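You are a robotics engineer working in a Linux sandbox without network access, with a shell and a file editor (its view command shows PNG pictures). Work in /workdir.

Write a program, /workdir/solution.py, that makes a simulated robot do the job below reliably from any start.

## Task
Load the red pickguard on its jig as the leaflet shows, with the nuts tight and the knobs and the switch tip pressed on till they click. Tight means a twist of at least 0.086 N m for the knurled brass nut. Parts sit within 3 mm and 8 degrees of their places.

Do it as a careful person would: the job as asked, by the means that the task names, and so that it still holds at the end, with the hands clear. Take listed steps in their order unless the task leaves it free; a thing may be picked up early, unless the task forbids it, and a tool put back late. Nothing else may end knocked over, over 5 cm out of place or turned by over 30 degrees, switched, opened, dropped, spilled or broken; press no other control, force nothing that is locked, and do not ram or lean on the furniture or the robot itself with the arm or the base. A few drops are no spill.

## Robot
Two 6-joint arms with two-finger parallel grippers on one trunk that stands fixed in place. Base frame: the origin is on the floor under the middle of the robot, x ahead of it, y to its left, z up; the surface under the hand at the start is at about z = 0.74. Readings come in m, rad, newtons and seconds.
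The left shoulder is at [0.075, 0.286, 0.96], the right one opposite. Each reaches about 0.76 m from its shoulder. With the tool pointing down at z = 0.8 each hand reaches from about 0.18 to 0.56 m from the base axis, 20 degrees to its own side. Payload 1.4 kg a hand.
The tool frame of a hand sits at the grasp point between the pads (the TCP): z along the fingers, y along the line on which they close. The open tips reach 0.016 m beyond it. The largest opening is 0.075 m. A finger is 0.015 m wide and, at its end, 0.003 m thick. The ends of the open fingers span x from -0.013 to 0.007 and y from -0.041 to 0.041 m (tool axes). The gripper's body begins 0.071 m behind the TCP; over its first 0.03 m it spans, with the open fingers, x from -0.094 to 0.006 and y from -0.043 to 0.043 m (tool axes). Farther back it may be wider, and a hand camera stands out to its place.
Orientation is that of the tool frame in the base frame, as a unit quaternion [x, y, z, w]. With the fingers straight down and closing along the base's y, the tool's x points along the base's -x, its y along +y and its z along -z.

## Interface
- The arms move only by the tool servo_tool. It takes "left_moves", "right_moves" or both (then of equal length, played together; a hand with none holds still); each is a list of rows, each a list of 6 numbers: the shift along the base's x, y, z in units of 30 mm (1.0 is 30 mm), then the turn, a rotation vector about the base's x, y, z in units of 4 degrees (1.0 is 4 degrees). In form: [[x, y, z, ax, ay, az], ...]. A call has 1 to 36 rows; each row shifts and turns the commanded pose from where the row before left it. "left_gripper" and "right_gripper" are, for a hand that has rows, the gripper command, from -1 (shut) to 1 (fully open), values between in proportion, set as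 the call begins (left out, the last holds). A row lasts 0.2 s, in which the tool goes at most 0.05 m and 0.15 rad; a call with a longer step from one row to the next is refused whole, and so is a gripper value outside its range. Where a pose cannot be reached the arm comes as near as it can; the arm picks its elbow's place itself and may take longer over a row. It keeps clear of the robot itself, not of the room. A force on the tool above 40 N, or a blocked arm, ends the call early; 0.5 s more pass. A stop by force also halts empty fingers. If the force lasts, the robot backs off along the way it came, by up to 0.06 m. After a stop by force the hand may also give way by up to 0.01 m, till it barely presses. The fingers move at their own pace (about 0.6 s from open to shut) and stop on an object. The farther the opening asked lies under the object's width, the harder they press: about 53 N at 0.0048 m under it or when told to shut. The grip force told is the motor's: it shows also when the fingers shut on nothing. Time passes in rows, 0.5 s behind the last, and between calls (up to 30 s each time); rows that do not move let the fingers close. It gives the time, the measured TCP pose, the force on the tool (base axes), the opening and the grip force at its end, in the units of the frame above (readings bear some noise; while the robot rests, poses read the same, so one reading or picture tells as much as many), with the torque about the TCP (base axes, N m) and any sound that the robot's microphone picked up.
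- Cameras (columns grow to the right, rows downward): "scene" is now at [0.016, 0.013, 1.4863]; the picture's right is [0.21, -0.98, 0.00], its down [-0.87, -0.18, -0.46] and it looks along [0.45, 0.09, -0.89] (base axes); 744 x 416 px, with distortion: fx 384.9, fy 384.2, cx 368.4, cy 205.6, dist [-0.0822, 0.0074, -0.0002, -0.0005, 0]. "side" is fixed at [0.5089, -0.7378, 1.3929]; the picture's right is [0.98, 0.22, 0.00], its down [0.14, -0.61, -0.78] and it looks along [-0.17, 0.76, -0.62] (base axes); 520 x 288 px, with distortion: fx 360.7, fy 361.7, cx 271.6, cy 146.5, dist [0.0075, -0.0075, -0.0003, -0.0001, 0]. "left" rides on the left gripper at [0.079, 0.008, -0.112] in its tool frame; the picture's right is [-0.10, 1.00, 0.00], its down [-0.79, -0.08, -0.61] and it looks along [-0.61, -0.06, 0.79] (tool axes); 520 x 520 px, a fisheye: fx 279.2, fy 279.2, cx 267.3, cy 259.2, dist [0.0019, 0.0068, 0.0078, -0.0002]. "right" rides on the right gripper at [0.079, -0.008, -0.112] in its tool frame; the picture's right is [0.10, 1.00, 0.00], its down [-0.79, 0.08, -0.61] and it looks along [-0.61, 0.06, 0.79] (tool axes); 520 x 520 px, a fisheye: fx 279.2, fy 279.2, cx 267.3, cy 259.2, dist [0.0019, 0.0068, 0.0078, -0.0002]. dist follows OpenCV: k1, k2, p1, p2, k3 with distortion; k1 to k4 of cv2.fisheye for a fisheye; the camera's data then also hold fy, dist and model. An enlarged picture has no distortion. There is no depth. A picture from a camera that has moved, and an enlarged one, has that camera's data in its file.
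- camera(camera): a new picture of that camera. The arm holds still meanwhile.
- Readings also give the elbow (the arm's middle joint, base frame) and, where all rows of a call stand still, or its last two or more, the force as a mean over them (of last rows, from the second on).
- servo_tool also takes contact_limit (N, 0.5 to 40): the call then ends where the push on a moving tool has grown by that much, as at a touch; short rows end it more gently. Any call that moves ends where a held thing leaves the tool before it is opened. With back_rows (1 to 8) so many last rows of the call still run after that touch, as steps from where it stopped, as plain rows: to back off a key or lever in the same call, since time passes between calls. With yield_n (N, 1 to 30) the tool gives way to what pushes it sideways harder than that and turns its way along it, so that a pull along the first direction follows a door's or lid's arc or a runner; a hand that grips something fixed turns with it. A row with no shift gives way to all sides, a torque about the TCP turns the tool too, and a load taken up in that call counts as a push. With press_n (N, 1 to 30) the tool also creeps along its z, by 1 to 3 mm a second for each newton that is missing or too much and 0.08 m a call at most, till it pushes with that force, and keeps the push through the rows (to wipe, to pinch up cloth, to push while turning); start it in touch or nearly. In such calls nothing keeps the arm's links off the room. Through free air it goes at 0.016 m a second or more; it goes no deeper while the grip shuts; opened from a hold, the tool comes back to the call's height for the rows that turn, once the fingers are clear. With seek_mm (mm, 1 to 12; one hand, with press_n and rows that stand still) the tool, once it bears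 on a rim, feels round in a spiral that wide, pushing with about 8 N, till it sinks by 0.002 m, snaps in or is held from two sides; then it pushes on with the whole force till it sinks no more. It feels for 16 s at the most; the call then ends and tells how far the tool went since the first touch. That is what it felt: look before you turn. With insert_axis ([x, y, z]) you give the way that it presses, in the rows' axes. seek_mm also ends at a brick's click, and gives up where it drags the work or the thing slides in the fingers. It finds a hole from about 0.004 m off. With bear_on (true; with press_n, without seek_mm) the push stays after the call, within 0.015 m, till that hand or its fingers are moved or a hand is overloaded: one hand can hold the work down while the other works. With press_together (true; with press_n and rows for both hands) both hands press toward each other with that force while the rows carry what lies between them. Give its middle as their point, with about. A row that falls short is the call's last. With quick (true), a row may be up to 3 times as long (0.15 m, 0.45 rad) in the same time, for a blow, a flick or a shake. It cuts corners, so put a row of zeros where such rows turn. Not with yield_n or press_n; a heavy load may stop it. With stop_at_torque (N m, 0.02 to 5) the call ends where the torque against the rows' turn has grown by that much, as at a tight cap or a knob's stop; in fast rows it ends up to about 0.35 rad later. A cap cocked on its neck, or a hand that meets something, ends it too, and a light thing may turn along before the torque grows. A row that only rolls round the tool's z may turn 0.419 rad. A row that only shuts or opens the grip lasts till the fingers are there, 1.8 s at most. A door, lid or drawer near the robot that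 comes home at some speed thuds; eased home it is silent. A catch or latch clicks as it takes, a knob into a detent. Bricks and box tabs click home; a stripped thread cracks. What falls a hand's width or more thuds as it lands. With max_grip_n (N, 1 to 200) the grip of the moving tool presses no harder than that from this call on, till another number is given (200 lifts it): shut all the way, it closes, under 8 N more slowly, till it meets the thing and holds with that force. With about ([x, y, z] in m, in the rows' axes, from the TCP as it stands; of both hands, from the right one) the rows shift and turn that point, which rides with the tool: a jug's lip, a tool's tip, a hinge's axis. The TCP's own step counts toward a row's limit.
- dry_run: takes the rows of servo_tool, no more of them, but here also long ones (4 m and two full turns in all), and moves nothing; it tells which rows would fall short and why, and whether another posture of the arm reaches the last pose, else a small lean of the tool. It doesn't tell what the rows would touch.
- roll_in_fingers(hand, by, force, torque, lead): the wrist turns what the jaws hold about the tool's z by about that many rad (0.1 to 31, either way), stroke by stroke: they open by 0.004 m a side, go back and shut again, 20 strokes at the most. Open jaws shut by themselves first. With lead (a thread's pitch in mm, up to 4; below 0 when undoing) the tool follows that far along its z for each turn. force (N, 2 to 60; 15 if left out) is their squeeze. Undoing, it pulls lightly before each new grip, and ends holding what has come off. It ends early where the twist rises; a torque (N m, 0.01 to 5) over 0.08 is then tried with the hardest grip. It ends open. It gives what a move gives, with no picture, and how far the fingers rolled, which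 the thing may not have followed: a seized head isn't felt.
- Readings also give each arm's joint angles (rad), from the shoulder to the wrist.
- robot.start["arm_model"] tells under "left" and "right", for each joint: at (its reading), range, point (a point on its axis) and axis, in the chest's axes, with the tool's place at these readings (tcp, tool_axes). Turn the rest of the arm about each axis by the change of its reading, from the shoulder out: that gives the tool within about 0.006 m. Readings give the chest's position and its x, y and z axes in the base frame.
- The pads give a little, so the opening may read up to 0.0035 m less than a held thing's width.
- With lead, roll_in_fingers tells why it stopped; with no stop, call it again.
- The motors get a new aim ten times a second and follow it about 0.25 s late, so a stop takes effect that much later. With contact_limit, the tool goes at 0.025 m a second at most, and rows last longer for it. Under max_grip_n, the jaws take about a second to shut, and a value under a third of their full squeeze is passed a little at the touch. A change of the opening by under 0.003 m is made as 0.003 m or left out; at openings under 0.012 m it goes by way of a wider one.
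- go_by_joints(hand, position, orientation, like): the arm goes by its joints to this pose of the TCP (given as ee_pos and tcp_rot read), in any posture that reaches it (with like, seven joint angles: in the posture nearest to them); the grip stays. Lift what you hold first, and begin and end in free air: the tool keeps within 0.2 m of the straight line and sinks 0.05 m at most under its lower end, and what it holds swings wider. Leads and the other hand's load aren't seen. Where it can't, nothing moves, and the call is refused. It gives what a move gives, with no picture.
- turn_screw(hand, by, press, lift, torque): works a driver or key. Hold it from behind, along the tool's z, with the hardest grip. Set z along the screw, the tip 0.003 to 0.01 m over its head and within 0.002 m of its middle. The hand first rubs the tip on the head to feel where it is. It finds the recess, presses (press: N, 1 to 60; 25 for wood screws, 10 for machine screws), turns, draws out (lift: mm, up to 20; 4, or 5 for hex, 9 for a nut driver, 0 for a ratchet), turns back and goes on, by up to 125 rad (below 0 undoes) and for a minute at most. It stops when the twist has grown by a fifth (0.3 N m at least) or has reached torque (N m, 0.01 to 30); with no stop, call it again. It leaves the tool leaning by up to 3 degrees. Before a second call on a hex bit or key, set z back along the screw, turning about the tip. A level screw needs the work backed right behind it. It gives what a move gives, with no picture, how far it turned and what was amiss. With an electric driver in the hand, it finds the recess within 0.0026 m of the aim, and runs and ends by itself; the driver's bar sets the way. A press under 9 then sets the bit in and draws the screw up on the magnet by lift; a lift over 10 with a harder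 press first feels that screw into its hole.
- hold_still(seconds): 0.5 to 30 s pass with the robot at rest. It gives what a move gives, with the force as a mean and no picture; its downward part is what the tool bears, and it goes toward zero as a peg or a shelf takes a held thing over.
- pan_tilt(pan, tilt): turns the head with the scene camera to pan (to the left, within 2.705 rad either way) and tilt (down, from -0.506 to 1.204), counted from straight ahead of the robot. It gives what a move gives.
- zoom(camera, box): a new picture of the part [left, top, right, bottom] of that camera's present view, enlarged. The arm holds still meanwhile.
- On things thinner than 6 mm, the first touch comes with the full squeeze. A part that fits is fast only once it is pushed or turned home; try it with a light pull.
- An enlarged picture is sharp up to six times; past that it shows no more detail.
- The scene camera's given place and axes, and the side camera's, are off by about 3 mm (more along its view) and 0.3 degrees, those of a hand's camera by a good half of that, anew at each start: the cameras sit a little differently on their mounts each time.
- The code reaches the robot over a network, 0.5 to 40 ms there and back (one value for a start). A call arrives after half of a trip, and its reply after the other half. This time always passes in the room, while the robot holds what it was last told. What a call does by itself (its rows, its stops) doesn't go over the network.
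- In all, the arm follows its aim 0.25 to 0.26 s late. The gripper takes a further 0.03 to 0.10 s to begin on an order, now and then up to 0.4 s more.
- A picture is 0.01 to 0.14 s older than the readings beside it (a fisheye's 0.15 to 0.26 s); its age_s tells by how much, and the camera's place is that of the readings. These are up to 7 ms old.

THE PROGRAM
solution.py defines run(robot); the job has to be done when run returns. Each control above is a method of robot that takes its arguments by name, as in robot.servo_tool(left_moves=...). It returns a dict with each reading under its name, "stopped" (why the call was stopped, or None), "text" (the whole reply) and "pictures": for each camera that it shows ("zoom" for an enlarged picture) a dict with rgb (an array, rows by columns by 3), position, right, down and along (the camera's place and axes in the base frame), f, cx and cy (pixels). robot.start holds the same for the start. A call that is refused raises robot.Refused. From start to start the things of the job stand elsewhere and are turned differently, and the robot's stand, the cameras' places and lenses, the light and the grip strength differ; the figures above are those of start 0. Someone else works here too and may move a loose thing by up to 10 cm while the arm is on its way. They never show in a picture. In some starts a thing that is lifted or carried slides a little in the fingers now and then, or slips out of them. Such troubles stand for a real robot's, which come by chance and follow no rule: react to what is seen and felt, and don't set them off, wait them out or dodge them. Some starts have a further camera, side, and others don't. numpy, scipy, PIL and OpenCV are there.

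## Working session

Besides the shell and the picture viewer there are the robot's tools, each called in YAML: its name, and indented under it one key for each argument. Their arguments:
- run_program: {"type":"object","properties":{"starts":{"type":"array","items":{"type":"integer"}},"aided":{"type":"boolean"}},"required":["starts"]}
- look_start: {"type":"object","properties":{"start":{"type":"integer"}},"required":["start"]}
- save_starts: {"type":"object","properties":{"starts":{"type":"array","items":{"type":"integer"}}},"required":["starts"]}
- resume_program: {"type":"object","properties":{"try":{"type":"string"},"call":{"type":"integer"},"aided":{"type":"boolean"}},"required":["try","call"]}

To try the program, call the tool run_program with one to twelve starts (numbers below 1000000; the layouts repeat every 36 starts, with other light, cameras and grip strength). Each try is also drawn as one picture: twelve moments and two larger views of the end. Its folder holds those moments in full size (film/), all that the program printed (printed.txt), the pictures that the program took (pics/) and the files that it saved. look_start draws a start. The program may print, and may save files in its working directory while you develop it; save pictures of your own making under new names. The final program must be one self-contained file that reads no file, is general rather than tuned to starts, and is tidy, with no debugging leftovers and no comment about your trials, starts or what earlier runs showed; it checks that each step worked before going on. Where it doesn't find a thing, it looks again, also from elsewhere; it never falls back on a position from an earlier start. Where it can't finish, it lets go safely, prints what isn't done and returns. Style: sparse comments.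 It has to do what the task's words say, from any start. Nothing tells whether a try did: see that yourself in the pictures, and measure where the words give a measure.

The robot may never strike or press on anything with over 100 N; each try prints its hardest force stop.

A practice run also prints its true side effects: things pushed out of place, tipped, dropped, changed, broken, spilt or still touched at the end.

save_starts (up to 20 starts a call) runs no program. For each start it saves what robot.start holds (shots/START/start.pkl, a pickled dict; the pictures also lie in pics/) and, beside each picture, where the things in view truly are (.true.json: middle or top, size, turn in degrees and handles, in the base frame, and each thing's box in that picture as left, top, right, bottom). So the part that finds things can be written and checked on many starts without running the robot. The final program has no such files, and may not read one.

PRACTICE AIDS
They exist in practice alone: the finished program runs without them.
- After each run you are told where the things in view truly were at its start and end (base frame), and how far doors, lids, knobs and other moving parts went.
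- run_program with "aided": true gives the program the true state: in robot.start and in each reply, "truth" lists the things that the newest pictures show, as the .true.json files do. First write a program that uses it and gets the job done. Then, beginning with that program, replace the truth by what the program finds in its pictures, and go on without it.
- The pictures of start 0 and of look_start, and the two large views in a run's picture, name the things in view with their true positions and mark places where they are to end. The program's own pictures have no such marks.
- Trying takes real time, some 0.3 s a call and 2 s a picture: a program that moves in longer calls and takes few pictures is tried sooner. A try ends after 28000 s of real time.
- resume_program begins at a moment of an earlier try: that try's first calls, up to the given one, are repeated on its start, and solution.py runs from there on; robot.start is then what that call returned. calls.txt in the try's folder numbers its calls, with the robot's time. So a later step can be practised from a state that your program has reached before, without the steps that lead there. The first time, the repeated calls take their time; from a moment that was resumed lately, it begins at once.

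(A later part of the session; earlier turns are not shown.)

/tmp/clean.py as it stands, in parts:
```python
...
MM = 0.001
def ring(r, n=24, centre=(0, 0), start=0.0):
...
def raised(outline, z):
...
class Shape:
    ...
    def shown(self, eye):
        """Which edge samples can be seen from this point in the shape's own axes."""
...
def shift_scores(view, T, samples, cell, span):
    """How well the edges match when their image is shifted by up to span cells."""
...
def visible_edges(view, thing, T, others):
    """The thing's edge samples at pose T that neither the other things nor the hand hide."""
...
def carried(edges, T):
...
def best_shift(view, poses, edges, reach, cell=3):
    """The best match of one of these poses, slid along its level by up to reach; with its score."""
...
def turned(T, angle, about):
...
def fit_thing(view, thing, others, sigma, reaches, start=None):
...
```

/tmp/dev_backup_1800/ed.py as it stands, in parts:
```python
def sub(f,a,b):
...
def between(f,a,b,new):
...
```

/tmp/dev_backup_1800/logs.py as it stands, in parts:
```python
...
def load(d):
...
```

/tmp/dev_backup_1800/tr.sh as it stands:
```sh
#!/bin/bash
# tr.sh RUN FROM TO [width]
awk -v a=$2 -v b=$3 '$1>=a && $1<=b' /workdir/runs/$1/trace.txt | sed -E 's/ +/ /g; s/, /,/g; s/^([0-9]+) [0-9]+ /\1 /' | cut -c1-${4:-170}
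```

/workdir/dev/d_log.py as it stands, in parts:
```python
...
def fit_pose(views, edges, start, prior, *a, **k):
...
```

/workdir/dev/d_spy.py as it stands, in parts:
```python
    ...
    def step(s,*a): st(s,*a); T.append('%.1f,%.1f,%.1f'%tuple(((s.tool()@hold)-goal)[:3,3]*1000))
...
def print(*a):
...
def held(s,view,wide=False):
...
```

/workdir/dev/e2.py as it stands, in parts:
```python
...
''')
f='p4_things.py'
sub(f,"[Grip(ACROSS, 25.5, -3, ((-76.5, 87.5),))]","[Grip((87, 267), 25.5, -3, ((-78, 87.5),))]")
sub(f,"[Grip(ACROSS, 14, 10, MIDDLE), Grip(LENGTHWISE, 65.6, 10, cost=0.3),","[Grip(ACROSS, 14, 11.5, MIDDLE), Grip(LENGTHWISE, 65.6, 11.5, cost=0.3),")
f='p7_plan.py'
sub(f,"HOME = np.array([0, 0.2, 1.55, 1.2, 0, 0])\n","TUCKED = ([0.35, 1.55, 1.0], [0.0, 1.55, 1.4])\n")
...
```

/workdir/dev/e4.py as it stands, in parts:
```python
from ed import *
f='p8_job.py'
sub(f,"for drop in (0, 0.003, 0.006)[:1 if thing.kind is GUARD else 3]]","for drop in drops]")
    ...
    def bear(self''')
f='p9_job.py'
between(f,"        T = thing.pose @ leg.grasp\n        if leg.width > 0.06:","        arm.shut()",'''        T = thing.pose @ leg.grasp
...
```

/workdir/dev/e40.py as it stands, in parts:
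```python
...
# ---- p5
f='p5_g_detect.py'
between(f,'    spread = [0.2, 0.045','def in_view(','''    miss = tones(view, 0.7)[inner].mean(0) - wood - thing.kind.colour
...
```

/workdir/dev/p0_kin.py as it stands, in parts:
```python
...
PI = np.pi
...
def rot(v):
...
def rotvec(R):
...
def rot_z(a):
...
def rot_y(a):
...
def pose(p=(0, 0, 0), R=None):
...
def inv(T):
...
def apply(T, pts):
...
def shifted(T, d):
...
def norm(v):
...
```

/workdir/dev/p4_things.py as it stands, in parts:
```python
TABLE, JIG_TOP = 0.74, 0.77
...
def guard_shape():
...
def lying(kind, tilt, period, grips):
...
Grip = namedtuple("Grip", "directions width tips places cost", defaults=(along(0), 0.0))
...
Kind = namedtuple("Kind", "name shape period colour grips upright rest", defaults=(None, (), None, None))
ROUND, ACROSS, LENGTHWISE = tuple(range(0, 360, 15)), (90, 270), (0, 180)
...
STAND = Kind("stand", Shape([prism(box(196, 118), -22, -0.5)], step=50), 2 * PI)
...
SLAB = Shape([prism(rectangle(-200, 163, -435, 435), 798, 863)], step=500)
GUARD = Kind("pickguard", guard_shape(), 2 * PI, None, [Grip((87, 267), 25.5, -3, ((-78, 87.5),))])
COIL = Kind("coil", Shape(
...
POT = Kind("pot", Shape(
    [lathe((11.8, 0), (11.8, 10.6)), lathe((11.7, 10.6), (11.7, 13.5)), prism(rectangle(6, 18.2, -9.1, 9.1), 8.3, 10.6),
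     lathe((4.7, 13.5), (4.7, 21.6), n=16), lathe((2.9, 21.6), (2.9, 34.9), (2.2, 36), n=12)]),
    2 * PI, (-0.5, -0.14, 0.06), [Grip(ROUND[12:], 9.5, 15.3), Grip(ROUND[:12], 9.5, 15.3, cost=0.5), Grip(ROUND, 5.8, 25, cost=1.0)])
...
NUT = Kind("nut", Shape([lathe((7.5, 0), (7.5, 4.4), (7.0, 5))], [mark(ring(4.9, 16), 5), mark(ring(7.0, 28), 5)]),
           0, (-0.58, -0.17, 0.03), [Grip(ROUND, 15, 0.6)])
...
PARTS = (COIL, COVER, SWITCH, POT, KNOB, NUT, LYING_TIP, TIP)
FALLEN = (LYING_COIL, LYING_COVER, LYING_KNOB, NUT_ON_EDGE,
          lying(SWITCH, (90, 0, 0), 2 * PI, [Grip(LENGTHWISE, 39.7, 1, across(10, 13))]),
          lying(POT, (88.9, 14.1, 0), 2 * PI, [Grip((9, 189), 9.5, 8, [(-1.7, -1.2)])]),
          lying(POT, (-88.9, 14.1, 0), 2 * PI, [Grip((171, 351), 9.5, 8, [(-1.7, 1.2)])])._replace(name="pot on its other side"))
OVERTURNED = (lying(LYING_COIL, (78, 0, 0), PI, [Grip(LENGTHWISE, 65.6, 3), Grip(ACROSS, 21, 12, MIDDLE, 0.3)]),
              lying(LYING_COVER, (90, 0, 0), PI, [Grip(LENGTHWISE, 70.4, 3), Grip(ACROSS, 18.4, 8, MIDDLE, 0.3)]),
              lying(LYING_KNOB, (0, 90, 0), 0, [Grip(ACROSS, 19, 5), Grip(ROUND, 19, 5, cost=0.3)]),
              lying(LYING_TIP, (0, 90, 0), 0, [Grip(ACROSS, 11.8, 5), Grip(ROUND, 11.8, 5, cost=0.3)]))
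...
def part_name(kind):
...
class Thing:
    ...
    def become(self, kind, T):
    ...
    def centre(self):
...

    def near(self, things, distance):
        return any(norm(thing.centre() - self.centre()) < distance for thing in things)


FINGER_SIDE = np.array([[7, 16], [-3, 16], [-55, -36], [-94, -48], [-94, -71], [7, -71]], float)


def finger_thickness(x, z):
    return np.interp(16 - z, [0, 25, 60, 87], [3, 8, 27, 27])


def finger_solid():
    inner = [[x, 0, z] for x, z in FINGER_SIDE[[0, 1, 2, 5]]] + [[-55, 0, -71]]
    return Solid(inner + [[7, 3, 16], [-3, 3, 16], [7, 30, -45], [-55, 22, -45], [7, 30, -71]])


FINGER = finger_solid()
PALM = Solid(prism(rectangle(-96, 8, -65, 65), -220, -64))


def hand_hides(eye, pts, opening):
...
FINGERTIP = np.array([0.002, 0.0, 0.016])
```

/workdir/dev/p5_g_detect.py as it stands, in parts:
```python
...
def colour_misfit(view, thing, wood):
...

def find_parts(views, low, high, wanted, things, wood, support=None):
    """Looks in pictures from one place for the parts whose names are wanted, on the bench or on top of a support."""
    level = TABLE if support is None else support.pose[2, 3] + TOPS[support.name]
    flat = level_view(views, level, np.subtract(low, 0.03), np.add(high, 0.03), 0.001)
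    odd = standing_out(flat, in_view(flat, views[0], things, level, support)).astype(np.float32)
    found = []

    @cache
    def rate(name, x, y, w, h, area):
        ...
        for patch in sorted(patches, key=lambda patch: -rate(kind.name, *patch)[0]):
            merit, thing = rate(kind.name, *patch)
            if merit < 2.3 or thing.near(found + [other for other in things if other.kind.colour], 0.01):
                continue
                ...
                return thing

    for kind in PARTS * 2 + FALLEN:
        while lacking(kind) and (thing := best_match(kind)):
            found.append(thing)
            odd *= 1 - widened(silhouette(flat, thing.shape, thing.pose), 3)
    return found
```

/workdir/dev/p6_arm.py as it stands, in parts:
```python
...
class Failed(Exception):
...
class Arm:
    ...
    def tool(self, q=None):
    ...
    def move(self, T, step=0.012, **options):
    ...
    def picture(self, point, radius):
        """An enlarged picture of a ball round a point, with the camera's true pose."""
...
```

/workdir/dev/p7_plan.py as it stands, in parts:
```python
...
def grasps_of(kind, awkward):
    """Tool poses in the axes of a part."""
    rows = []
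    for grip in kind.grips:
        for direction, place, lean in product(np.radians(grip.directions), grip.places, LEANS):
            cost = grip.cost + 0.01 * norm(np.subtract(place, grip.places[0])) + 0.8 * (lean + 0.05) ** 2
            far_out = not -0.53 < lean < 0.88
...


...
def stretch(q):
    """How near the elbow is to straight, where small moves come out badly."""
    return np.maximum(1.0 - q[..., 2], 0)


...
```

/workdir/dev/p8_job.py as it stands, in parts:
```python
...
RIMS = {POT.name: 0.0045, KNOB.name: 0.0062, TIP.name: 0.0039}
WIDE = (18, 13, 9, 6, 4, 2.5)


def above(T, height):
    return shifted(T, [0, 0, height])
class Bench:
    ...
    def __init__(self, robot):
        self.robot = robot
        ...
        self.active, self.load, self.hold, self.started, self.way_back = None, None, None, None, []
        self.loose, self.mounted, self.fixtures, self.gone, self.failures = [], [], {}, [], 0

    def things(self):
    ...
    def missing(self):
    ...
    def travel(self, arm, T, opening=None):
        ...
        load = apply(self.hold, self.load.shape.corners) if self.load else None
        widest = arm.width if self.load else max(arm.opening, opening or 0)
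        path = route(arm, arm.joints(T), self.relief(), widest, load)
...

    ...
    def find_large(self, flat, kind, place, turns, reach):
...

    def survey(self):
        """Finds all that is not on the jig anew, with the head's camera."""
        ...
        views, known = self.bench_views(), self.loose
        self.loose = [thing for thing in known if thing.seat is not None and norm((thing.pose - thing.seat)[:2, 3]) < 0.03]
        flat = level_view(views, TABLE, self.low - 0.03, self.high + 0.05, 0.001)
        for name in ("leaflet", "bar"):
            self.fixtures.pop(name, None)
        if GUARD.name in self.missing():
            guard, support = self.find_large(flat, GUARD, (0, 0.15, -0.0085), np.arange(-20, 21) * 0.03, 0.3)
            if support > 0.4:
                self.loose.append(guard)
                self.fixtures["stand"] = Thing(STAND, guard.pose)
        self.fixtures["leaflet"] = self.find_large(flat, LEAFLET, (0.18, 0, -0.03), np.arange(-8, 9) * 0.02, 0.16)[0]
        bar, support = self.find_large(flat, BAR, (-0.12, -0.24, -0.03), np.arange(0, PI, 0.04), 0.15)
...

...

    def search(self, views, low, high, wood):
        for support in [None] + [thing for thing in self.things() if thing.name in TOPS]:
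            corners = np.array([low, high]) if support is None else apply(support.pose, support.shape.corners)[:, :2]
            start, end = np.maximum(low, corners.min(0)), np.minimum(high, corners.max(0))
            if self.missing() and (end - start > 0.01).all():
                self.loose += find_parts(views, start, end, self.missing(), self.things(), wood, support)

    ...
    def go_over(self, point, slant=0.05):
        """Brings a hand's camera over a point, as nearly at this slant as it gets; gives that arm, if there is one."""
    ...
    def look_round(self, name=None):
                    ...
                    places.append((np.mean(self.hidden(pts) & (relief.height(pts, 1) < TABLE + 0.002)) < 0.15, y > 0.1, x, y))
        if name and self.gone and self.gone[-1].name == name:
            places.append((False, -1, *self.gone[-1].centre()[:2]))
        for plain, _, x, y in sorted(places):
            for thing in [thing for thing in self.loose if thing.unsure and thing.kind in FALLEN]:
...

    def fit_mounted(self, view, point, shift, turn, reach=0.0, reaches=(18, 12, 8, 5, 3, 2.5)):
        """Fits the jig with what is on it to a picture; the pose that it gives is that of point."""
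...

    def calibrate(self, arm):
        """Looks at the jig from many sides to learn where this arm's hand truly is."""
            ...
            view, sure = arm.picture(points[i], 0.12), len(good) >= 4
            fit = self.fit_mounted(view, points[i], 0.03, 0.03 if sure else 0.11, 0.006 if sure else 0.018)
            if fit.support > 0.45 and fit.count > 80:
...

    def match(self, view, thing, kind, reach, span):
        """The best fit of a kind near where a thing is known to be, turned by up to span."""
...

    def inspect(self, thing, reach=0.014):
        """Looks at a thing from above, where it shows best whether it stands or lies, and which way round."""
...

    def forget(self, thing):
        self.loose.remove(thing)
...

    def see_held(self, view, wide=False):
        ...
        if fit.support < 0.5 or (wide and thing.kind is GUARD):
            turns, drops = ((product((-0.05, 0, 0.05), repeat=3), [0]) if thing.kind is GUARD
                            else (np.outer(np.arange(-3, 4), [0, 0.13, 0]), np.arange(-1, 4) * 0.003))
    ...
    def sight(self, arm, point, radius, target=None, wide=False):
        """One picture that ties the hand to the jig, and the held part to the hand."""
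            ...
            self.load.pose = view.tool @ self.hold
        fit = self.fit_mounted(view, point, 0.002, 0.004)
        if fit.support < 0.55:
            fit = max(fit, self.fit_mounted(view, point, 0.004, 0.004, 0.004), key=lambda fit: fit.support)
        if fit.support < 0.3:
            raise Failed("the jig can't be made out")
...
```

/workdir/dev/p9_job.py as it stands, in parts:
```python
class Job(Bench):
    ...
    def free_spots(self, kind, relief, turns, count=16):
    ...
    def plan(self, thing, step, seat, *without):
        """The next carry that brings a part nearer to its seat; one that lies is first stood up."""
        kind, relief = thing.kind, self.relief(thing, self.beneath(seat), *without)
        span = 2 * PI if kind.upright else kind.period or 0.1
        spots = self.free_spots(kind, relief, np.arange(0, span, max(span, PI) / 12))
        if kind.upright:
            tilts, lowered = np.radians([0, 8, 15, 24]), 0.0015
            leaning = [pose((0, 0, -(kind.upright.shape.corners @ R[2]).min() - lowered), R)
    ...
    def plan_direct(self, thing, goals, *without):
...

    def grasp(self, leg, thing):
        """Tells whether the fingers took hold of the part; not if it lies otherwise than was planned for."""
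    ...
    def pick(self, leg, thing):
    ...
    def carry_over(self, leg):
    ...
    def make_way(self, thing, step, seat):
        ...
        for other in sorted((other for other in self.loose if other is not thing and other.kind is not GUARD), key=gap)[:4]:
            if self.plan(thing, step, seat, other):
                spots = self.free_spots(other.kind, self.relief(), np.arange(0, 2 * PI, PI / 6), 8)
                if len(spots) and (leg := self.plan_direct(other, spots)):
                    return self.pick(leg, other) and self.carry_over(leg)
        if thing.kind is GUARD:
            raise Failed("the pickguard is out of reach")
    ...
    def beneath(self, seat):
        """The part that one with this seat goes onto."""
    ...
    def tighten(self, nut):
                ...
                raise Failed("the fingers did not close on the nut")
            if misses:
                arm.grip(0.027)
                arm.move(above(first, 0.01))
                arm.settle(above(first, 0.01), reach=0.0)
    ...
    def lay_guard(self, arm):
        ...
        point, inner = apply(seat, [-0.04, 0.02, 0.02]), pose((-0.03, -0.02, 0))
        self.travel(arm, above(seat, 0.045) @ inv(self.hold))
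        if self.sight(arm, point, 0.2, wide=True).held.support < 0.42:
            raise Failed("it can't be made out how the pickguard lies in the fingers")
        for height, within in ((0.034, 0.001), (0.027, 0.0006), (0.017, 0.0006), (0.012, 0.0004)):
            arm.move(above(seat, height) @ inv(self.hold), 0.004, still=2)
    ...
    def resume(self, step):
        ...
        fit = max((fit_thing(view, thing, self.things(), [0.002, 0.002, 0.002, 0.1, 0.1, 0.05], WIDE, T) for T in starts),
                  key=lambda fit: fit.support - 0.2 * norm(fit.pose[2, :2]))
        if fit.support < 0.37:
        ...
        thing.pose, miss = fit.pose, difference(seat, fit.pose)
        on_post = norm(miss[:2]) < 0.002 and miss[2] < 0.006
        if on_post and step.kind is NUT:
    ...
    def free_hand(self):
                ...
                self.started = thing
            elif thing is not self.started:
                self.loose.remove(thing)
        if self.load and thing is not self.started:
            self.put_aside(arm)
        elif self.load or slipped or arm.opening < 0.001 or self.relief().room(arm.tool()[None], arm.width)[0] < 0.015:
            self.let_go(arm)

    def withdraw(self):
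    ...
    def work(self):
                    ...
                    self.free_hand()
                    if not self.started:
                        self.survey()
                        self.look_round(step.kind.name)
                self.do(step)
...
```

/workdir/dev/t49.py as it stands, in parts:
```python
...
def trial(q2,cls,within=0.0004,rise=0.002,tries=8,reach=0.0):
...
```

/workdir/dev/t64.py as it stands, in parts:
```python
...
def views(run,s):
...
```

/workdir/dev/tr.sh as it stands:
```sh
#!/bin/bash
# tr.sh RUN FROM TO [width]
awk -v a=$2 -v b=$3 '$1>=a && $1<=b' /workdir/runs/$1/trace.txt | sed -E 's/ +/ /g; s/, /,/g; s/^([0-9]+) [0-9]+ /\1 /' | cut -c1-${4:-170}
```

```bash
cd /workdir/dev; cat ../runs/039_start*/trace.txt | awk '/ STEP /{k=$4} /fit fit_mounted/{for(i=1;i<=NF;i++) if($i=="n") print k, $(i+1)}' | python -c "
import sys,collections,numpy as np
D=collections.defaultdict(list)
for l in sys.stdin:
    w=l.split()
    if len(w)==2: D[int(w[0])].append(int(w[1]))
for k in sorted(D): print(k,len(D[k]),np.percentile(D[k],[0,10,50]).astype(int),end=' | ')
"; echo; ./tr.sh 039_start119 604 622 150; python jt.py 039_start119 left 612 616 | cut -c1-170; ./tr.sh 039_start86 518 531 150;  ./tr.sh 039_start86 768 781 150; python crop.py 400 1.0 0 039_start86:521 039_start86:546 039_start86:771
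```

```text
1 94 [114 152 169] | 2 44 [326 339 364] | 3 44 [272 284 333] | 4 44 [232 237 285] | 5 44 [341 366 419] | 6 58 [168 189 281] | 7 50 [ 96 107 123] | 8 50 [ 91 101 170] | 9 79 [ 40  49 239] | 10 45 [ 96 114 230] | 11 140 [ 91 139 199] | 12 150 [ 7 35 59] | 13 137 [ 67  91 117] | 14 129 [ 65  68 135] | 15 62 [ 16  58 172] | 16 72 [179 211 278] | 17 94 [114 132 219] | 18 226 [ 33  58 370] | 
604 descend (1) f 0.0 above 3.5 z 18.5 F [0.1,0.5,2.0] 
605 fit fit_mounted sup 0.57 n 105 [-0.3,-0.1,1.3] [-0.0,0.0,0.0]
605 see_held sup 0.62 n 55 [0.1,0.0,-0.0] [0.0,0.0,0.0]
605 sight (1) part-point [-0.1,0.1,-10.8] -4.9
611 feel False 1.2,-0.3,6.5 1.2,-0.2,6.3 1.3,-0.4,6.0 1.0,-0.8,5.8 1.7,-0.9,5.8 2.1,-1.1,5.8 [-0.7,0.9,0.5]
612 swing (1) True -0.91 twist 0.06 w 14.8 [1.8,-0.0,-0.7] [-0.0,-0.9,0.1]
614 grip (1) 25.8
615 FAILED Failed('the left arm was stopped')
615 PRINT Trouble: the left arm was stopped
616 STEP 12 nut
619 fit fit_mounted sup 0.47 n 173 [-0.2,-0.1,0.9] [0.0,0.1,0.0]
619 fit fit_mounted sup 0.47 n 173 [-0.3,-0.1,1.1] [0.0,0.1,0.0]
619 sight (1) 
619 fit resume sup 0.44 n 47 [0.2,-0.5,0.1] [-0.1,-0.3,-0.0]
619 fit resume sup 0.54 n 67 [1.1,-1.1,1.6] [1.5,-3.1,0.0]
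619 fit resume sup 0.55 n 67 [0.0,-0.7,0.5] [0.2,-2.3,-0.0]
619 fit resume sup 0.55 n 69 [-0.9,-0.2,-0.4] [-0.3,-2.2,0.1]
619 fit resume sup 0.34 n 75 [-0.3,-0.0,-0.2] [-1.0,-1.3,0.0]
619 fit resume sup 0.33 n 76 [-1.4,0.6,-0.8] [0.4,-1.8,0.1]
619 fit resume sup 0.23 n 76 [-0.1,0.3,-0.1] [-1.5,-1.1,0.0]
619 fit resume sup 0.19 n 76 [0.4,-0.1,0.2] [0.7,-0.7,0.0]
619 fit resume sup 0.33 n 62 [-0.3,-0.7,-0.1] [1.2,-0.7,-0.1]
619 fit resume sup 0.41 n 66 [0.6,0.5,0.2] [1.4,-1.4,-0.5]
619 fit resume sup 0.41 n 65 [-0.6,-0.0,0.2] [-0.3,-2.0,-0.0]
619 fit resume sup 0.36 n 66 [0.2,-0.0,0.0] [-1.8,1.5,0.2]
619 fit resume sup 0.32 n 65 [0.1,-0.1,0.0] [-1.8,1.3,-0.2]
619 fit resume sup 0.35 n 66 [0.6,0.0,0.2] [-1.3,1.5,-0.5]
619 fit resume sup 0.40 n 64 [0.0,-0.7,0.2] [-0.4,-1.4,-0.0]
619 fit resume sup 0.39 n 65 [0.1,0.2,0.2] [1.6,-2.1,0.1]
619 fit resume sup 0.52 n 69 [-0.6,0.2,-0.6] [-4.5,0.3,-0.2]
619 fit resume sup 0.47 n 69 [-1.1,0.2,-0.2] [0.9,-0.4,-0.2]
619 fit resume sup 0.47 n 69 [-1.2,-0.1,-0.4] [0.3,-0.7,-0.1]
619 fit resume sup 0.42 n 75 [-1.0,-0.9,-0.2] [-1.1,0.8,0.2]
619 fit resume sup 0.49 n 72 [-0.8,-0.7,-0.4] [-0.1,-4.0,1.0]
619 fit resume sup 0.55 n 72 [-0.6,-0.8,-0.1] [1.0,-1.6,0.5]
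619 fit resume sup 0.54 n 72 [-0.5,-0.1,0.2] [-0.7,0.9,-0.3]
619 fit resume sup 0.51 n 70 [-0.3,0.1,-0.6] [-1.0,1.1,-0.0]
619 fit resume sup 0.32 n 75 [-1.3,1.1,-0.8] [0.6,-2.0,-0.5]
619 fit resume sup 0.24 n 78 [0.3,0.3,0.2] [-0.9,-1.7,-0.3]
619 fit resume sup 0.22 n 78 [0.1,0.2,0.1] [-0.9,1.0,0.3]
619 fit resume sup 0.25 n 78 [0.6,0.5,0.1] [0.6,1.3,-0.3]
619 fit resume sup 0.31 n 76 [-1.5,0.1,-0.6] [1.0,-3.4,0.8]
619 fit resume sup 0.33 n 76 [-1.2,0.2,-0.5] [-0.1,1.1,-0.3]
619 fit resume sup 0.32 n 75 [-1.0,0.4,-0.5] [-1.7,-0.3,-0.4]
619 fit resume sup 0.29 n 76 [-1.1,0.7,-0.5] [0.4,0.7,0.1]
619 fit resume sup 0.22 n 76 [0.3,-0.6,0.2] [-0.5,-1.3,-0.4]
619 fit resume sup 0.20 n 78 [0.6,-0.5,0.4] [0.5,-1.3,-0.4]
619 fit resume sup 0.19 n 78 [-0.4,-0.6,-0.0] [-0.2,0.7,0.1]
619 fit resume sup 0.17 n 78 [0.4,-0.3,0.3] [-0.6,0.3,0.1]
619 fit resume sup 0.21 n 76 [-0.1,0.2,-0.1] [1.3,-0.0,-0.1]
619 fit resume sup 0.21 n 76 [0.2,-0.1,0.0] [-0.4,-0.3,0.0]
619 fit resume sup 0.22 n 76 [0.3,-0.3,0.1] [0.9,0.9,0.2]
619 fit resume sup 0.25 n 76 [-0.2,-0.1,-0.1] [0.3,-1.4,-0.1]
622 move (1) [0.7,-0.3,1.0] [-0.2,-0.3,-0.1]
[-0.4  1.2  0.9  1.4 -0.3  0.5]
612 8 aim [ -4  41 -17 -23  28 -13] q [0 0 0 0 0 0] gap [ -4  41 -17 -23  28 -13] [-1.2, 0.9, 3.9]
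613 1 aim [ 1 -4 -2  1 -2 -2] q [ 3 -2 -3  4 -7 -2] gap [-2 -2  0 -3  5  0] [1.6, -0.1, 1.5]
614 1 aim [ 1 -4 -2  1 -2 -2] q [ 3 -3 -1  3 -7 -1] gap [-3 -1 -2 -2  5 -1] [0.0, -0.1, 0.6]
615 7 aim [  4 -65 -42  86  -7  -4] q [  5 -51 -41  27  -7  -3] gap [ -1 -14  -1  59  -1   0] [0.4, -0.2, -0.3]
616 0 aim [  5 -54 -42  28  -9  -5] q [  5 -51 -42  23  -6  -2] gap [ 1 -3  0  5 -3 -3] [-3.1, 0.8, 0.1]
518 fit fit_mounted sup 0.65 n 260 [-0.3,0.5,-0.5] [0.0,0.0,0.1]
518 see_held sup 0.74 n 106 [0.0,-0.1,-0.1] [-0.0,-0.1,0.0]
518 sight (1) guard [0.8,-0.6,5.6] [-0.1,-0.2,-0.1]
520 grip (1) 35.5
521 move (1) [0.4,-0.4,0.6] [-0.0,-0.1,-0.1]
522 fit fit_mounted sup 0.60 n 368 [-0.3,-0.5,0.4] [0.1,-0.0,-0.1]
522 sight (1) 
522 fit check_seated sup 0.75 n 171 [1.0,-1.3,0.4] [0.2,-0.4,-0.2]
522 fit refit sup 0.67 n 182 [0.7,-0.5,0.0] [0.0,-0.0,-0.0]
522 check_seated (1) SEATED pickguard [0.7,-0.5,0.4] [0.0,-0.0,-0.0]
522 STEP 12 nut
522 PICK nut left [223.1,50.8,740.0] w 15.0 lean 50 final
525 fit match sup 0.73 n 78 [1.9,3.4,1.5] [-0.1,-0.1,0.3]
525 fit match sup 0.73 n 78 [1.3,3.7,1.5] [-0.1,-0.1,0.3]
526 move (1) [1.1,-0.2,1.0] [-0.1,-0.2,0.1]
526 settle (0) err 1.1 at [1.1,-0.2,1.0] [-0.1,-0.2,0.1]
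527 move (1) [0.4,0.1,0.3] [-0.3,-0.3,0.2]
527 settle (0) err 0.4 at [0.4,0.1,0.3] [-0.3,-0.3,0.2]
529 grip (1) 0.0
530 grip (1) 0.0
530 FAILED Failed('the fingers did not close on the nut')
530 PRINT Trouble: the fingers did not close on the nut
768 fit fit_mounted sup 0.59 n 137 [-1.2,1.1,0.1] [-0.1,-0.2,-0.3]
768 sight (1) 
768 fit check_seated sup 0.55 n 65 [0.7,0.1,1.5] [-0.6,-0.2,0.0]
768 fit refit sup 0.51 n 65 [0.4,0.1,0.0] [-0.0,0.0,0.0]
768 check_seated (1) SEATED nut [0.4,0.1,-4.2] [-0.0,0.0,-119.8]
768 STEP 13 nut
768 PICK nut left [223.8,42.2,740.0] w 15.0 lean 50 final
773 fit match sup 0.74 n 78 [1.9,3.4,1.4] [-0.0,-0.2,0.5]
773 fit match sup 0.74 n 78 [1.2,3.7,1.4] [-0.1,-0.2,0.5]
774 move (1) [0.8,0.2,0.1] [-0.2,-0.2,0.1]
774 settle (0) err 0.8 at [0.8,0.2,0.1] [-0.2,-0.2,0.1]
775 move (1) [1.3,-1.0,1.0] [-0.4,-0.4,0.0]
777 settle (2) err 1.0 at [-0.7,0.7,0.1] [0.0,0.1,0.0]
779 grip (1) 0.0
780 grip (1) 0.0
780 FAILED Failed('the fingers did not close on the nut')
780 PRINT Trouble: the fingers did not close on the nut
```

View /workdir/pics/a.png

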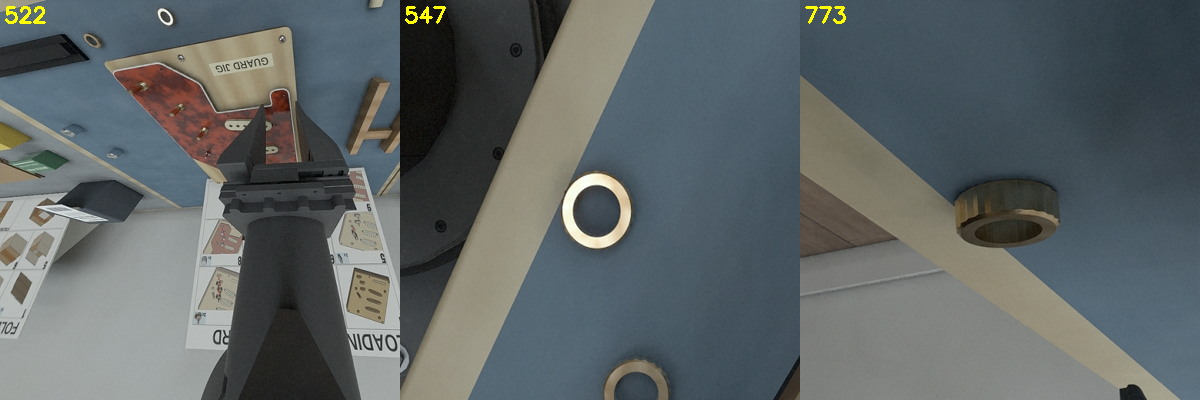

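```bash
cd /workdir/dev; python - <<'E'
import pickle,numpy as np,re
for run,c,side,name in (('030_start12',180,'right','cover'),('036_start44',1348,'left','(switch|lying s)'),('038_start87',78,'left','coil'),('039_start108',285,'right','cover')):
    d=pickle.load(open(f'/workdir/runs/{run}/log.pkl','rb')); n0=d.get('n0',0); log=d['log']; e=log[c-1-n0]
    side='left' if 'left_moves' in e[1] else 'right'
    rows=np.array(e[1][side+'_moves']); k=int(re.search(r'row (\d+)',e[2]['stopped']).group(1))
    print(run,len(rows),k,'from',log[c-2-n0][2].get(side+'_ee_pos'),'stop',e[2][side+'_ee_pos'],'rows mm',(rows[max(k-3,0):k,:3]*30).round(0).tolist())
    for l in open(f'/workdir/runs/{run}/trace.txt'):
        if 'survey' in l and int(l.split()[0])>c: print('   ',[x.group(0) for x in re.finditer(name+r'\([^)]*\)',l)]); break
E
```

```text
030_start12 29 10 from None stop [0.5344, -0.1406, 0.821] rows mm [[4.0, 17.0, 1.0], [4.0, 17.0, 1.0], [3.0, 17.0, 1.0]]
    ['cover(524,-174,740|15)', 'cover(540,-314,740|81)', 'cover(620,-297,740|12)']
036_start44 36 15 from None stop [0.3317, -0.1278, 0.8823] rows mm [[10.0, 25.0, -7.0], [9.0, 26.0, -6.0], [8.0, 28.0, -5.0]]
    ['lying s(470,-273,740|139)']
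038_start87 20 12 from None stop [0.5802, 0.0336, 0.8356] rows mm [[18.0, 24.0, 2.0], [17.0, 25.0, 2.0], [16.0, 26.0, 2.0]]
    ['coil(654,-179,740|93)', 'coil(553,-152,740|92)', 'coil(553,-20,770|90)']
039_start108 36 15 from [0.6684, -0.2475, 0.789] stop [0.4369, -0.2596, 0.942] rows mm [[-21.0, -1.0, 8.0], [-9.0, -1.0, 3.0], [1.0, 11.0, -2.0]]
    []
```

```bash
cd /workdir/dev; tar czf bak/r039.tgz p*.py d_log.py d_spy.py d_main.py; cat > edit40.py <<'E'
from ed import *
sub('p4_things.py','''GUARD = Kind("pickguard", guard_shape(), 2 * PI, None, [Grip((87, 267), 25.5, -3, ((-78, 87.5),))])''',
'''HORN = [(-75, 87.5)]
GUARD = Kind("pickguard", guard_shape(), 2 * PI, None, [Grip((88, 268), 25, -3, HORN), Grip((88, 268), 25, 0.3, HORN, 1.0)])''')
sub('p4_things.py','''    def near(self, things, distance):
        return any(norm(thing.centre() - self.centre()) < distance for thing in things)
''','''    def near(self, things, distance):
        return any(norm(thing.centre() - self.centre()) < distance for thing in things)

    def is_propped(self):
        return self.kind.rest is not None and not self.kind.upright


def propped(kind, T):
    """A part that leans on something in a pose of its own. Any narrow place will do to fetch it from there."""
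    tilted, grips = lying(kind, np.degrees(rotvec(T[:3, :3])), 2 * PI, []), []
    pts, top = tilted.shape.edges[:, :3] / MM, 2 * tilted.shape.centre[2] / MM
    for tips, direction in product(np.linspace(0.6, max(top - 6, 0.6), 5), ROUND):
        turn = rot_z(np.radians(direction))
        ahead, aside, height = (pts @ turn).T
        band = ahead[(height > tips) & (np.abs(aside) < 8)]
        if len(band) > 3:
            cost = 2 + 0.02 * (np.ptp(band) + 2 * abs(tips - 0.3 * top))
            grips.append(Grip([direction], np.ptp(band), tips, [turn[:2, 0] * (band.min() + band.max()) / 2], cost))
    return Thing(tilted._replace(name=kind.name, grips=sorted(grips, key=lambda grip: grip.cost)[:70], upright=None), T @ inv(tilted.rest))
''')
sub('p7_plan.py','''    rows = []
    for grip in kind.grips:''','''    # The pickguard's horn needs a hand that leans, so that the pads lie on its straight edges.
    rows, (best, weight) = [], (0.42, 4.0) if kind is GUARD else (-0.05, 1.4 if kind is NUT else 0.8)
    for grip in kind.grips:''')
sub('p7_plan.py','0.8 * (lean + 0.05) ** 2','weight * (lean - best) ** 2')
sub('p7_plan.py','return np.maximum(1.0 - q[..., 2], 0)','return np.maximum(1.0 - q[..., 2], 0) + 10 * np.maximum(0.66 - q[..., 2], 0)')

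sub('p5_g_detect.py','def find_parts(views, low, high, wanted, things, wood, support=None):','def find_parts(views, low, high, wanted, kinds, things, wood, support=None):')
sub('p5_g_detect.py','for kind in PARTS * 2 + FALLEN:\n        while','for kind in kinds:\n        while')
sub('p5_g_detect.py','''    return found
''','''    return found


def attitudes(kind):
    """Turns that between them come near to any way in which a part can lie."""
    yaws = np.arange(0, PI, min(0.003 / kind.shape.radius, 0.26))
    pitches = np.arange(-2, 3) * 0.28 if kind.period == PI else [0]
    spins = np.arange(6) * PI / 3 if kind is POT else [0]
    return [rot_z(yaw) @ rot_y(pitch) @ rot([roll, 0, 0]) @ rot_z(spin)
            for yaw, pitch, roll, spin in product(yaws, pitches, np.arange(18) * PI / 9, spins)]


def find_any_way(views, kind, point, levels, reach, others):
    """A part that may lie any way round near a point, on one of these levels, from a picture from above and one from aside."""
    trial, (first, second), starts = Thing(kind, np.eye(4)), views, []
    twins = [other for other in others if other.name == kind.name]

    def outline(view, T):
        return kind.shape.edges[kind.shape.shown(apply(inv(T), view.T[:3, 3]))][::2]

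    def edges(view, T):
        return visible_edges(view, trial, T, others)

    for level, R in product(levels, attitudes(kind)):
        T = pose(np.r_[(point - R @ kind.shape.centre)[:2], level - (kind.shape.corners @ R[2]).min()], R)
        score, trial.pose = best_shift(first, [T], outline, reach, 4)
        if score > 0 and not trial.near(twins, 0.012):
            starts.append((score, trial.pose))
    fits = []
    for _, T in sorted(starts, key=lambda pair: -pair[0])[:120]:
        ray = apply(T, kind.shape.centre) - first.T[:3, 3]
        deeper = [shifted(T, dz * ray / ray[2]) for dz in np.arange(-0.012, 0.022, 0.003)]
        T = max(deeper, key=lambda T: shift_scores(second, T, outline(second, T), 4, 1).max())
        fits.append(fit_pose(views, edges, T, T, [0.005] * 3 + [0.15] * 3, (12, 8, 5, 3)))
    fits = [fit_pose(views, edges, fit.pose, fit.pose, [0.003] * 3 + [0.1] * 3, (8, 5, 3, 2.5))
            for fit in sorted(fits, key=lambda fit: -fit.support * min(fit.count, 80))[:12]]
    return [propped(kind, fit.pose) for fit in sorted(fits, key=lambda fit: -fit.support * min(fit.count, 80))[:3]]
''')

f='p8_job.py'
sub(f,'''self.loose, self.mounted, self.fixtures, self.gone, self.failures = [], [], {}, [], 0''',
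'''self.loose, self.mounted, self.fixtures, self.gone, self.failures, self.sought = [], [], {}, [], 0, None''')
sub(f,'''        widest = arm.width''','''        if self.load and self.load.kind is GUARD:
            load = np.vstack([load, apply(DROOP, load)])
        widest = arm.width''')
sub(f,'''WIDE = (18, 13, 9, 6, 4, 2.5)
''','''WIDE = (18, 13, 9, 6, 4, 2.5)
# How far the pickguard may sink when it slides in the fingers.
DROOP = pose(FINGERTIP, rot_y(0.28)) @ pose(-FINGERTIP)
''')
sub(f,'''    def survey(self):''','''    def find_guard(self, flat):
        """Adds the pickguard to the loose things: it lies on its stand, or else askew where it fell."""
        guard, support = self.find_large(flat, GUARD, (0, 0.15, -0.0085), np.arange(-20, 21) * 0.03, 0.3)
        if support < 0.6 and "stand" in self.fixtures:
            fits = []
            for height in (-0.02, 0, 0.02):
                T = self.find_large(flat, GUARD, (0, 0.1, height), np.arange(-40, 41) * 0.03, 0.3)[0].pose
                fits += [fit_thing(flat, guard, self.mounted, [0.01] * 3 + [0.08] * 3, WIDE + (2.5,), T @ pose(R=rot(turn)))
                         for turn in raised(np.vstack([ring(0.08, 6), ring(0.2, 10)]), 0)]
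            guard.pose, support = max(fits, key=lambda fit: fit.support)[:2]
        if support > 0.4:
            self.loose.append(guard)
            self.fixtures.setdefault("stand", Thing(STAND, guard.pose))

    def survey(self):''')
between(f,'''        if GUARD.name in self.missing():''','''        self.fixtures["leaflet"]''','''        if GUARD.name in self.missing():
            self.find_guard(flat)
''')
sub(f,'''        self.loose = [thing for thing in known if thing.seat is not None and norm((thing.pose - thing.seat)[:2, 3]) < 0.03]
''','''        self.loose = [thing for thing in known if thing.kind is not GUARD and
                      (thing.is_propped() or thing.seat is not None and norm((thing.pose - thing.seat)[:2, 3]) < 0.03)]
''')
sub(f,'''    def search(self, views, low, high, wood):
''','''    def search(self, views, low, high, wood):
        kinds = PARTS * 2 + tuple(kind for kind in FALLEN if part_name(kind) == self.sought)
''')
sub(f,'self.missing(), self.things(), wood, support)','self.missing(), kinds, self.things(), wood, support)')
sub(f,'''        if name and self.gone and self.gone[-1].name == name:
            places.append((False, -1, *self.gone[-1].centre()[:2]))
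''','''        if name in self.missing() and name != GUARD.name and self.gone and self.gone[-1].name == name:
            lost = self.gone.pop()
            places.append((False, -1, *lost.centre()[:2]))
            lost.pose = above(lost.pose, np.percentile(relief.height(patch / 3 + lost.centre(), 0), 30) - self.level(lost))
            self.loose.append(lost)
            with suppress(Failed):
                self.inspect(lost, 0.05)
''')
between(f,'''    def fit_mounted(''','''    def calibrate(''','''    def fit_mounted(self, views, point, shift, turn, reach=0.0, reaches=(18, 12, 8, 5, 3, 2.5)):
        """Fits the jig with what is on it to pictures from one place; the pose that it gives is that of point."""
        frame = start = pose(point)
        samples = {view: np.vstack([carried(visible_edges(view, thing, thing.pose, self.things()), inv(frame) @ thing.pose)
                                    for thing in self.mounted]) for view in views}
        if reach:
            tries = [above(turned(frame, a, point), h) for a in np.arange(-2, 3) * turn / 2 for h in (-0.7 * reach, 0, 0.7 * reach)]
            start = best_shift(views[-1], tries, lambda view, _: samples[view], 2.2 * reach, 4)[1]
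        return fit_pose(views, lambda view, _: samples[view], frame if start is None else start, frame, [shift] * 3 + [turn] * 3, reaches)

''')
sub(f,'self.fit_mounted(view, points[i]','self.fit_mounted([view], points[i]')
between(f,'''    def inspect(''','''    def forget(''','''    def at_rest(self, view, thing, reach):
        """The best fit among the ways in which a part stands or lies on a level top: the part so, and the fit's support."""
        kinds = [kind for kind in PARTS + FALLEN + OVERTURNED if part_name(kind) == thing.name and kind.shape is not thing.shape]
        fits = [(self.match(view, thing, kind, reach, kind.period / 2), kind) for kind in [thing.kind][thing.is_propped():] + kinds]
        fair = 0.7 * max(fit.support for fit, _ in fits)
        fit, kind = max(fits, key=lambda pair: (pair[0].support - fair) * pair[0].count)
        found = Thing(kind, fit.pose)
        return found, fit.support * self.likely(view, found, thing)

    def likely(self, view, found, thing):
        twins = [other for other in self.things() if other is not thing and other.name == thing.name]
        return colour_misfit(view, found, view.arm.wood) < 16 and not found.near(twins, 0.008)

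    def any_way(self, views, thing, reach, found):
        """Weighs a part that was found at rest against all the ways in which it could be propped up."""
        def support(rival):
            fits = [fit_thing(view, rival, others, [0.0015] * 3 + [0.01] * 3, (6, 4, 3, 2.5)) for view in views]
            return (np.mean([fit.support for fit in fits]) - 0.07 * rival.is_propped()) * self.likely(views[0], rival, thing)

        others, point = [other for other in self.things() if other is not thing], thing.centre()
        heights = self.relief(thing).height(point + raised(ring(reach, 24), 0), 0)
        levels = {TABLE if height < JIG_TOP - 0.012 else JIG_TOP + 0.003 for height in heights}
        rivals = find_any_way(views, next(kind for kind in PARTS if kind.name == thing.name), point, levels, reach, others)
        for rival in rivals[:1]:
            thing.become(rival.kind, rival.pose)
            rivals.append(self.at_rest(views[0], thing, 0.006)[0])
        return max(((rival, support(rival)) for rival in [found] + rivals), key=lambda pair: pair[1])

    def inspect(self, thing, reach=0.014):
        """Looks at a thing from above, where it shows best whether it stands or lies; after a mishap, also from aside."""
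        thing.unsure, point, radius = False, thing.centre(), thing.shape.radius + reach + 0.012
        if arm := self.go_over(point):
            view = arm.picture(point, radius)
            found, support = self.at_rest(view, thing, reach)
            if self.failures and support < 0.65 and (arm := self.go_over(point, 0.6)):
                found, support = self.any_way([view, arm.picture(point, radius)], thing, reach, found)
            if support < 0.37:
                thing.pose = shifted(thing.pose, point - thing.centre())
                self.forget(thing)
            thing.become(found.kind, found.pose)

''')
sub(f,'''            turns, drops = ((product((-0.05, 0, 0.05), repeat=3), [0]) if''','''            turns, drops = ((product((-0.05, 0, 0.05), (-0.05, 0, 0.06, 0.13, 0.2, 0.27), (-0.05, 0, 0.05)), [0]) if''')
between(f,'''        fit = self.fit_mounted(view, point, 0.002, 0.004)''','''        if fit.support < 0.3:''','''        views, fit = [view], self.fit_mounted([view], point, 0.002, 0.004)
        if fit.count < 110:
            views.append(arm.picture(point, radius + 0.045))
            fit = self.fit_mounted(views, point, 0.002, 0.004)
        if fit.support < 0.55:
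            fit = max(fit, self.fit_mounted(views, point, 0.004, 0.004, 0.004), key=lambda fit: fit.support)
''')

f='p9_job.py'
sub(f,'''        if kind.upright:
            tilts, lowered''','''        if thing.is_propped():
            return self.fetch(thing, *without)
        if kind.upright:
            tilts, lowered''')
sub(f,'''    def grasp(self, leg, thing):''','''    def fetch(self, thing, *without):
        """A carry to any free spot."""
        spots = self.free_spots(thing.kind, self.relief(), np.arange(0, 2 * PI, PI / 6), 8)
        leg = len(spots) and self.plan_direct(thing, spots, *without)
        return leg._replace(final=False) if leg else None

    def grasp(self, leg, thing):''')
sub(f,'''            if self.plan(thing, step, seat, other):
                spots = self.free_spots(other.kind, self.relief(), np.arange(0, 2 * PI, PI / 6), 8)
                if len(spots) and (leg := self.plan_direct(other, spots)):
                    return self.pick(leg, other) and self.carry_over(leg)
''','''            if self.plan(thing, step, seat, other) and (leg := self.fetch(other)):
                return self.pick(leg, other) and self.carry_over(leg)
''')
sub(f,'''        if thing.is_propped():
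            return self.fetch(thing, *without)
''','')
sub(f,'''        kind, relief = thing.kind, self.relief(thing, self.beneath(seat), *without)
''','''        if thing.is_propped():
            return self.fetch(thing, *without)
        kind, relief = thing.kind, self.relief(thing, self.beneath(seat), *without)
''')
between(f,'''        self.travel(arm, above(seat, 0.045) @ inv(self.hold))''','''        for height, within in''','''        self.travel(arm, above(seat, 0.085) @ inv(self.hold))
        for height in (0.06, 0.045):
            if self.sight(arm, point, 0.2, wide=True).held.support < 0.35:
                raise Failed("it can't be made out how the pickguard lies in the fingers")
            arm.move(above(seat, height) @ inv(self.hold), still=2)
        self.sight(arm, point, 0.2)
''')
sub(f,'''                  key=lambda fit: fit.support - 0.2 * norm(fit.pose[2, :2]))''','''                  key=lambda fit: fit.support - 0.2 * norm(fit.pose[2, :2]) - 25 * norm((fit.pose - seat)[:2, 3]))''')
sub(f,'on_post = norm(miss[:2]) < 0.002 and miss[2] < 0.006','on_post = norm(miss[:2]) < (0.004 if step.kind is NUT else 0.002) and miss[2] < 0.006')
sub(f,'''            if misses:
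                arm.grip(0.027)''','''            if misses:
                first = above(first, -0.001)
                arm.grip(0.027)''')
sub(f,'''            elif thing is not self.started:
                self.loose.remove(thing)
''','''            elif thing is not self.started:
                # It has left the fingers a little way back.
                way = np.array(self.way_back or [arm.q])
                thing.pose = arm.tool(way[min(np.abs(way - arm.q).max(1).argmin() + 2, len(way) - 1)]) @ self.hold
                self.loose.remove(thing)
                self.gone.append(thing)
''')
sub(f,'''                    if not self.started:
                        self.survey()''','''                    if not self.started:
                        self.sought = step.kind.name
                        self.survey()''')
E
python edit40.py; ./mk.sh d_log.py d_spy.py d_main.py; cat d_log.py | cut -c1-200; grep -n "^def rot\|^def pose\|^def flat_pose" -A3 p0_kin.py | head -40
```

```text
# ---- development harness ----
import pickle, time, traceback, functools, os
np.set_printoptions(precision=1, suppress=True, linewidth=220)
class Tap:
    def __init__(s, robot):
        s._r = robot; s.start = robot.start; s.Refused = robot.Refused; s.log = []; s.t = 0; s.truth = robot.start.get('truth'); s.n0 = 0
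    def __getattr__(s, name):
        def call(**kw):
            r = getattr(s._r, name)(**kw); s.t = r.get('time', s.t); s.truth = r.get('truth') or s.truth
            d = {k: v for k, v in r.items() if k not in ('pictures', 'truth')}
            d['pictures'] = {c: {k: v for k, v in p.items() if k != 'rgb'} for c, p in r.get('pictures', {}).items()}
            s.log.append((name, kw, d))
            odd = [l for l in r.get('text', '').split('\n') if not l.startswith(('left_', 'right_', 'time', 'chest', 'head', 'left joints', 'right joints', 'stops so far'))]
            if odd and name not in ('zoom', 'camera', 'dry_run'): say('!', name, ' | '.join(odd)[:330])
            return r
        return call
TAP = None; LINES = []; MARKS = []; SAVED = {}
def say(*a):
    LINES.append('%d %.0f ' % (TAP.n0 + len(TAP.log), TAP.t) + ' '.join(str(x) for x in a))
def mm(v): return (np.asarray(v) * 1000).round(1).tolist()
def dd(A, B): d = np.r_[B[:3, 3] - A[:3, 3], rotvec(B[:3, :3] @ A[:3, :3].T)]; return '%s %s' % (mm(d[:3]), np.degrees(d[3:]).round(1).tolist())
_fit_pose = fit_pose
def fit_pose(views, edges, start, prior, *a, **k):
    f = _fit_pose(views, edges, start, prior, *a, **k)
    import sys; who = sys._getframe(1).f_code.co_name
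    if who == 'fit_thing': who = sys._getframe(2).f_code.co_name
    if who in ('<listcomp>', '<genexpr>'): who = sys._getframe(3).f_code.co_name
    if who not in QUIET:
        say('   fit', who, 'sup %.2f n %d' % (f.support, f.count), dd(prior, f.pose))
        for v in views:
            if getattr(v, 'call', None): MARKS.append((v.call, who, v.project(apply(f.pose, edges(v, f.pose)[:, :3])).astype(np.float32)))
    return f
QUIET = {'rate'}
_init = View.__init__
def _vinit(s, data):
    _init(s, data); s.call = len(TAP.log) if TAP and list(data.get('along')) != [0, 0, -1] else None
View.__init__ = _vinit
def spy(cls, name, text):
    f = getattr(cls, name)
    @functools.wraps(f)
    def g(s, *a, **k):
        n = len(TAP.log); r = f(s, *a, **k); say('  ', name, '(%d)' % (len(TAP.log) - n), text(s, r, *a, **k)); return r
    setattr(cls, name, g)
def snapshot(job):
    st = dict(job.__dict__); st.pop('robot'); st.pop('ground', None); st['wide'] = copy(job.wide); st['wide'].rgb = None; [st['wide'].__dict__.pop(k, 0) for k in ('tones', 'maps')]
    class P(pickle.Pickler):
        def persistent_id(s, o):
            if isinstance(o, Tap): return ('tap',)
            if isinstance(o, View): return ('view', dict(o.__dict__))
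            if isinstance(o, Kind): return ('kind', o.name)
            if isinstance(o, Shape): return ('shape', [k.name for k in KINDS if k.shape is o][0])
            if isinstance(o, Arm) and not s.inner: return ('arm', o.side, {k: v for k, v in o.__dict__.items() if k not in ('robot', 'reply', 'first_view')})
            if isinstance(o, Thing): return ('thing', id(o), o.kind.name, {k: v for k, v in o.__dict__.items() if k not in ('kind', 'shape')})
    import io; b = io.BytesIO(); p = P(b); p.inner = False; st['ground'] = cv2.imencode('.png', np.clip((job.ground - 0.7) * 1e4, 0, 60000).astype(np.uint16))[1]; p.dump(st); SAVED[TAP.n0 + len(TAP.lo
def restore(job, blob):
    import io; seen = {}
    class U(pickle.Unpickler):
        def persistent_load(s, p):
            K = {k.name: k for k in KINDS}
            if p[0] == 'tap': return TAP
            if p[0] == 'view': v = View.__new__(View); v.__dict__.update(p[1]); return v
            if p[0] == 'kind': return K[p[1]]
            if p[0] == 'shape': return K[p[1]].shape
            if p[0] == 'arm':
                if p[1] not in seen: a = seen[p[1]] = Arm(TAP, p[1]); a.__dict__.update(p[2])
                return seen[p[1]]
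            if p[1] not in seen: t = seen[p[1]] = Thing(K[p[2]], None); t.__dict__.update(p[3])
            return seen[p[1]]
    job.__dict__.update(U(io.BytesIO(blob)).load()); job.ground = (cv2.imdecode(job.ground, -1) * 1e-4 + 0.7).astype(np.float32)
KINDS = (JIG, GUARD, LEAFLET, STAND, BAR) + PARTS + FALLEN + OVERTURNED + (NUT_UPSIDE_DOWN,)
def harness(robot, main):
    global TAP
    TAP = Tap(robot); t0 = time.time(); c0 = time.process_time()
    try: main(TAP)
    except BaseException: say('CRASH', traceback.format_exc()[-1500:]); print(LINES[-1][-150:])
    finally:
        say('real %.0f cpu %.0f' % (time.time() - t0, time.process_time() - c0)); print(LINES[-1])
        if type(robot).__name__ != 'Replay':
            open('trace.txt', 'w').write('\n'.join(LINES) + '\n')
            pickle.dump(dict(start=robot.start, first=TAP.start, n0=TAP.n0, log=TAP.log, marks=MARKS, saved=SAVED), open('log.pkl', 'wb'))
18:def rot(v):
19-    return Rotation.from_rotvec(np.array(v, float)).as_matrix()
20-
21-
22:def rotvec(R):
23-    return Rotation.from_matrix(R).as_rotvec()
24-
25-
26:def rot_z(a):
27-    c, s = np.cos(a), np.sin(a)
28-    return np.array([[c, -s, 0], [s, c, 0], [0, 0, 1.0]])
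29-
--
31:def rot_y(a):
32-    c, s = np.cos(a), np.sin(a)
33-    return np.array([[c, 0, s], [0, 1.0, 0], [-s, 0, c]])
34-
--
36:def rot_x(a):
37-    c, s = np.cos(a), np.sin(a)
38-    return np.array([[1.0, 0, 0], [0, c, -s], [0, s, c]])
39-
--
41:def pose(p=(0, 0, 0), R=None):
42-    T = np.eye(4)
43-    T[:3, 3] = p
44-    if R is not None:
--
49:def flat_pose(x, y, z, yaw):
50-    return pose((x, y, z), rot_z(yaw))
51-
52-
```

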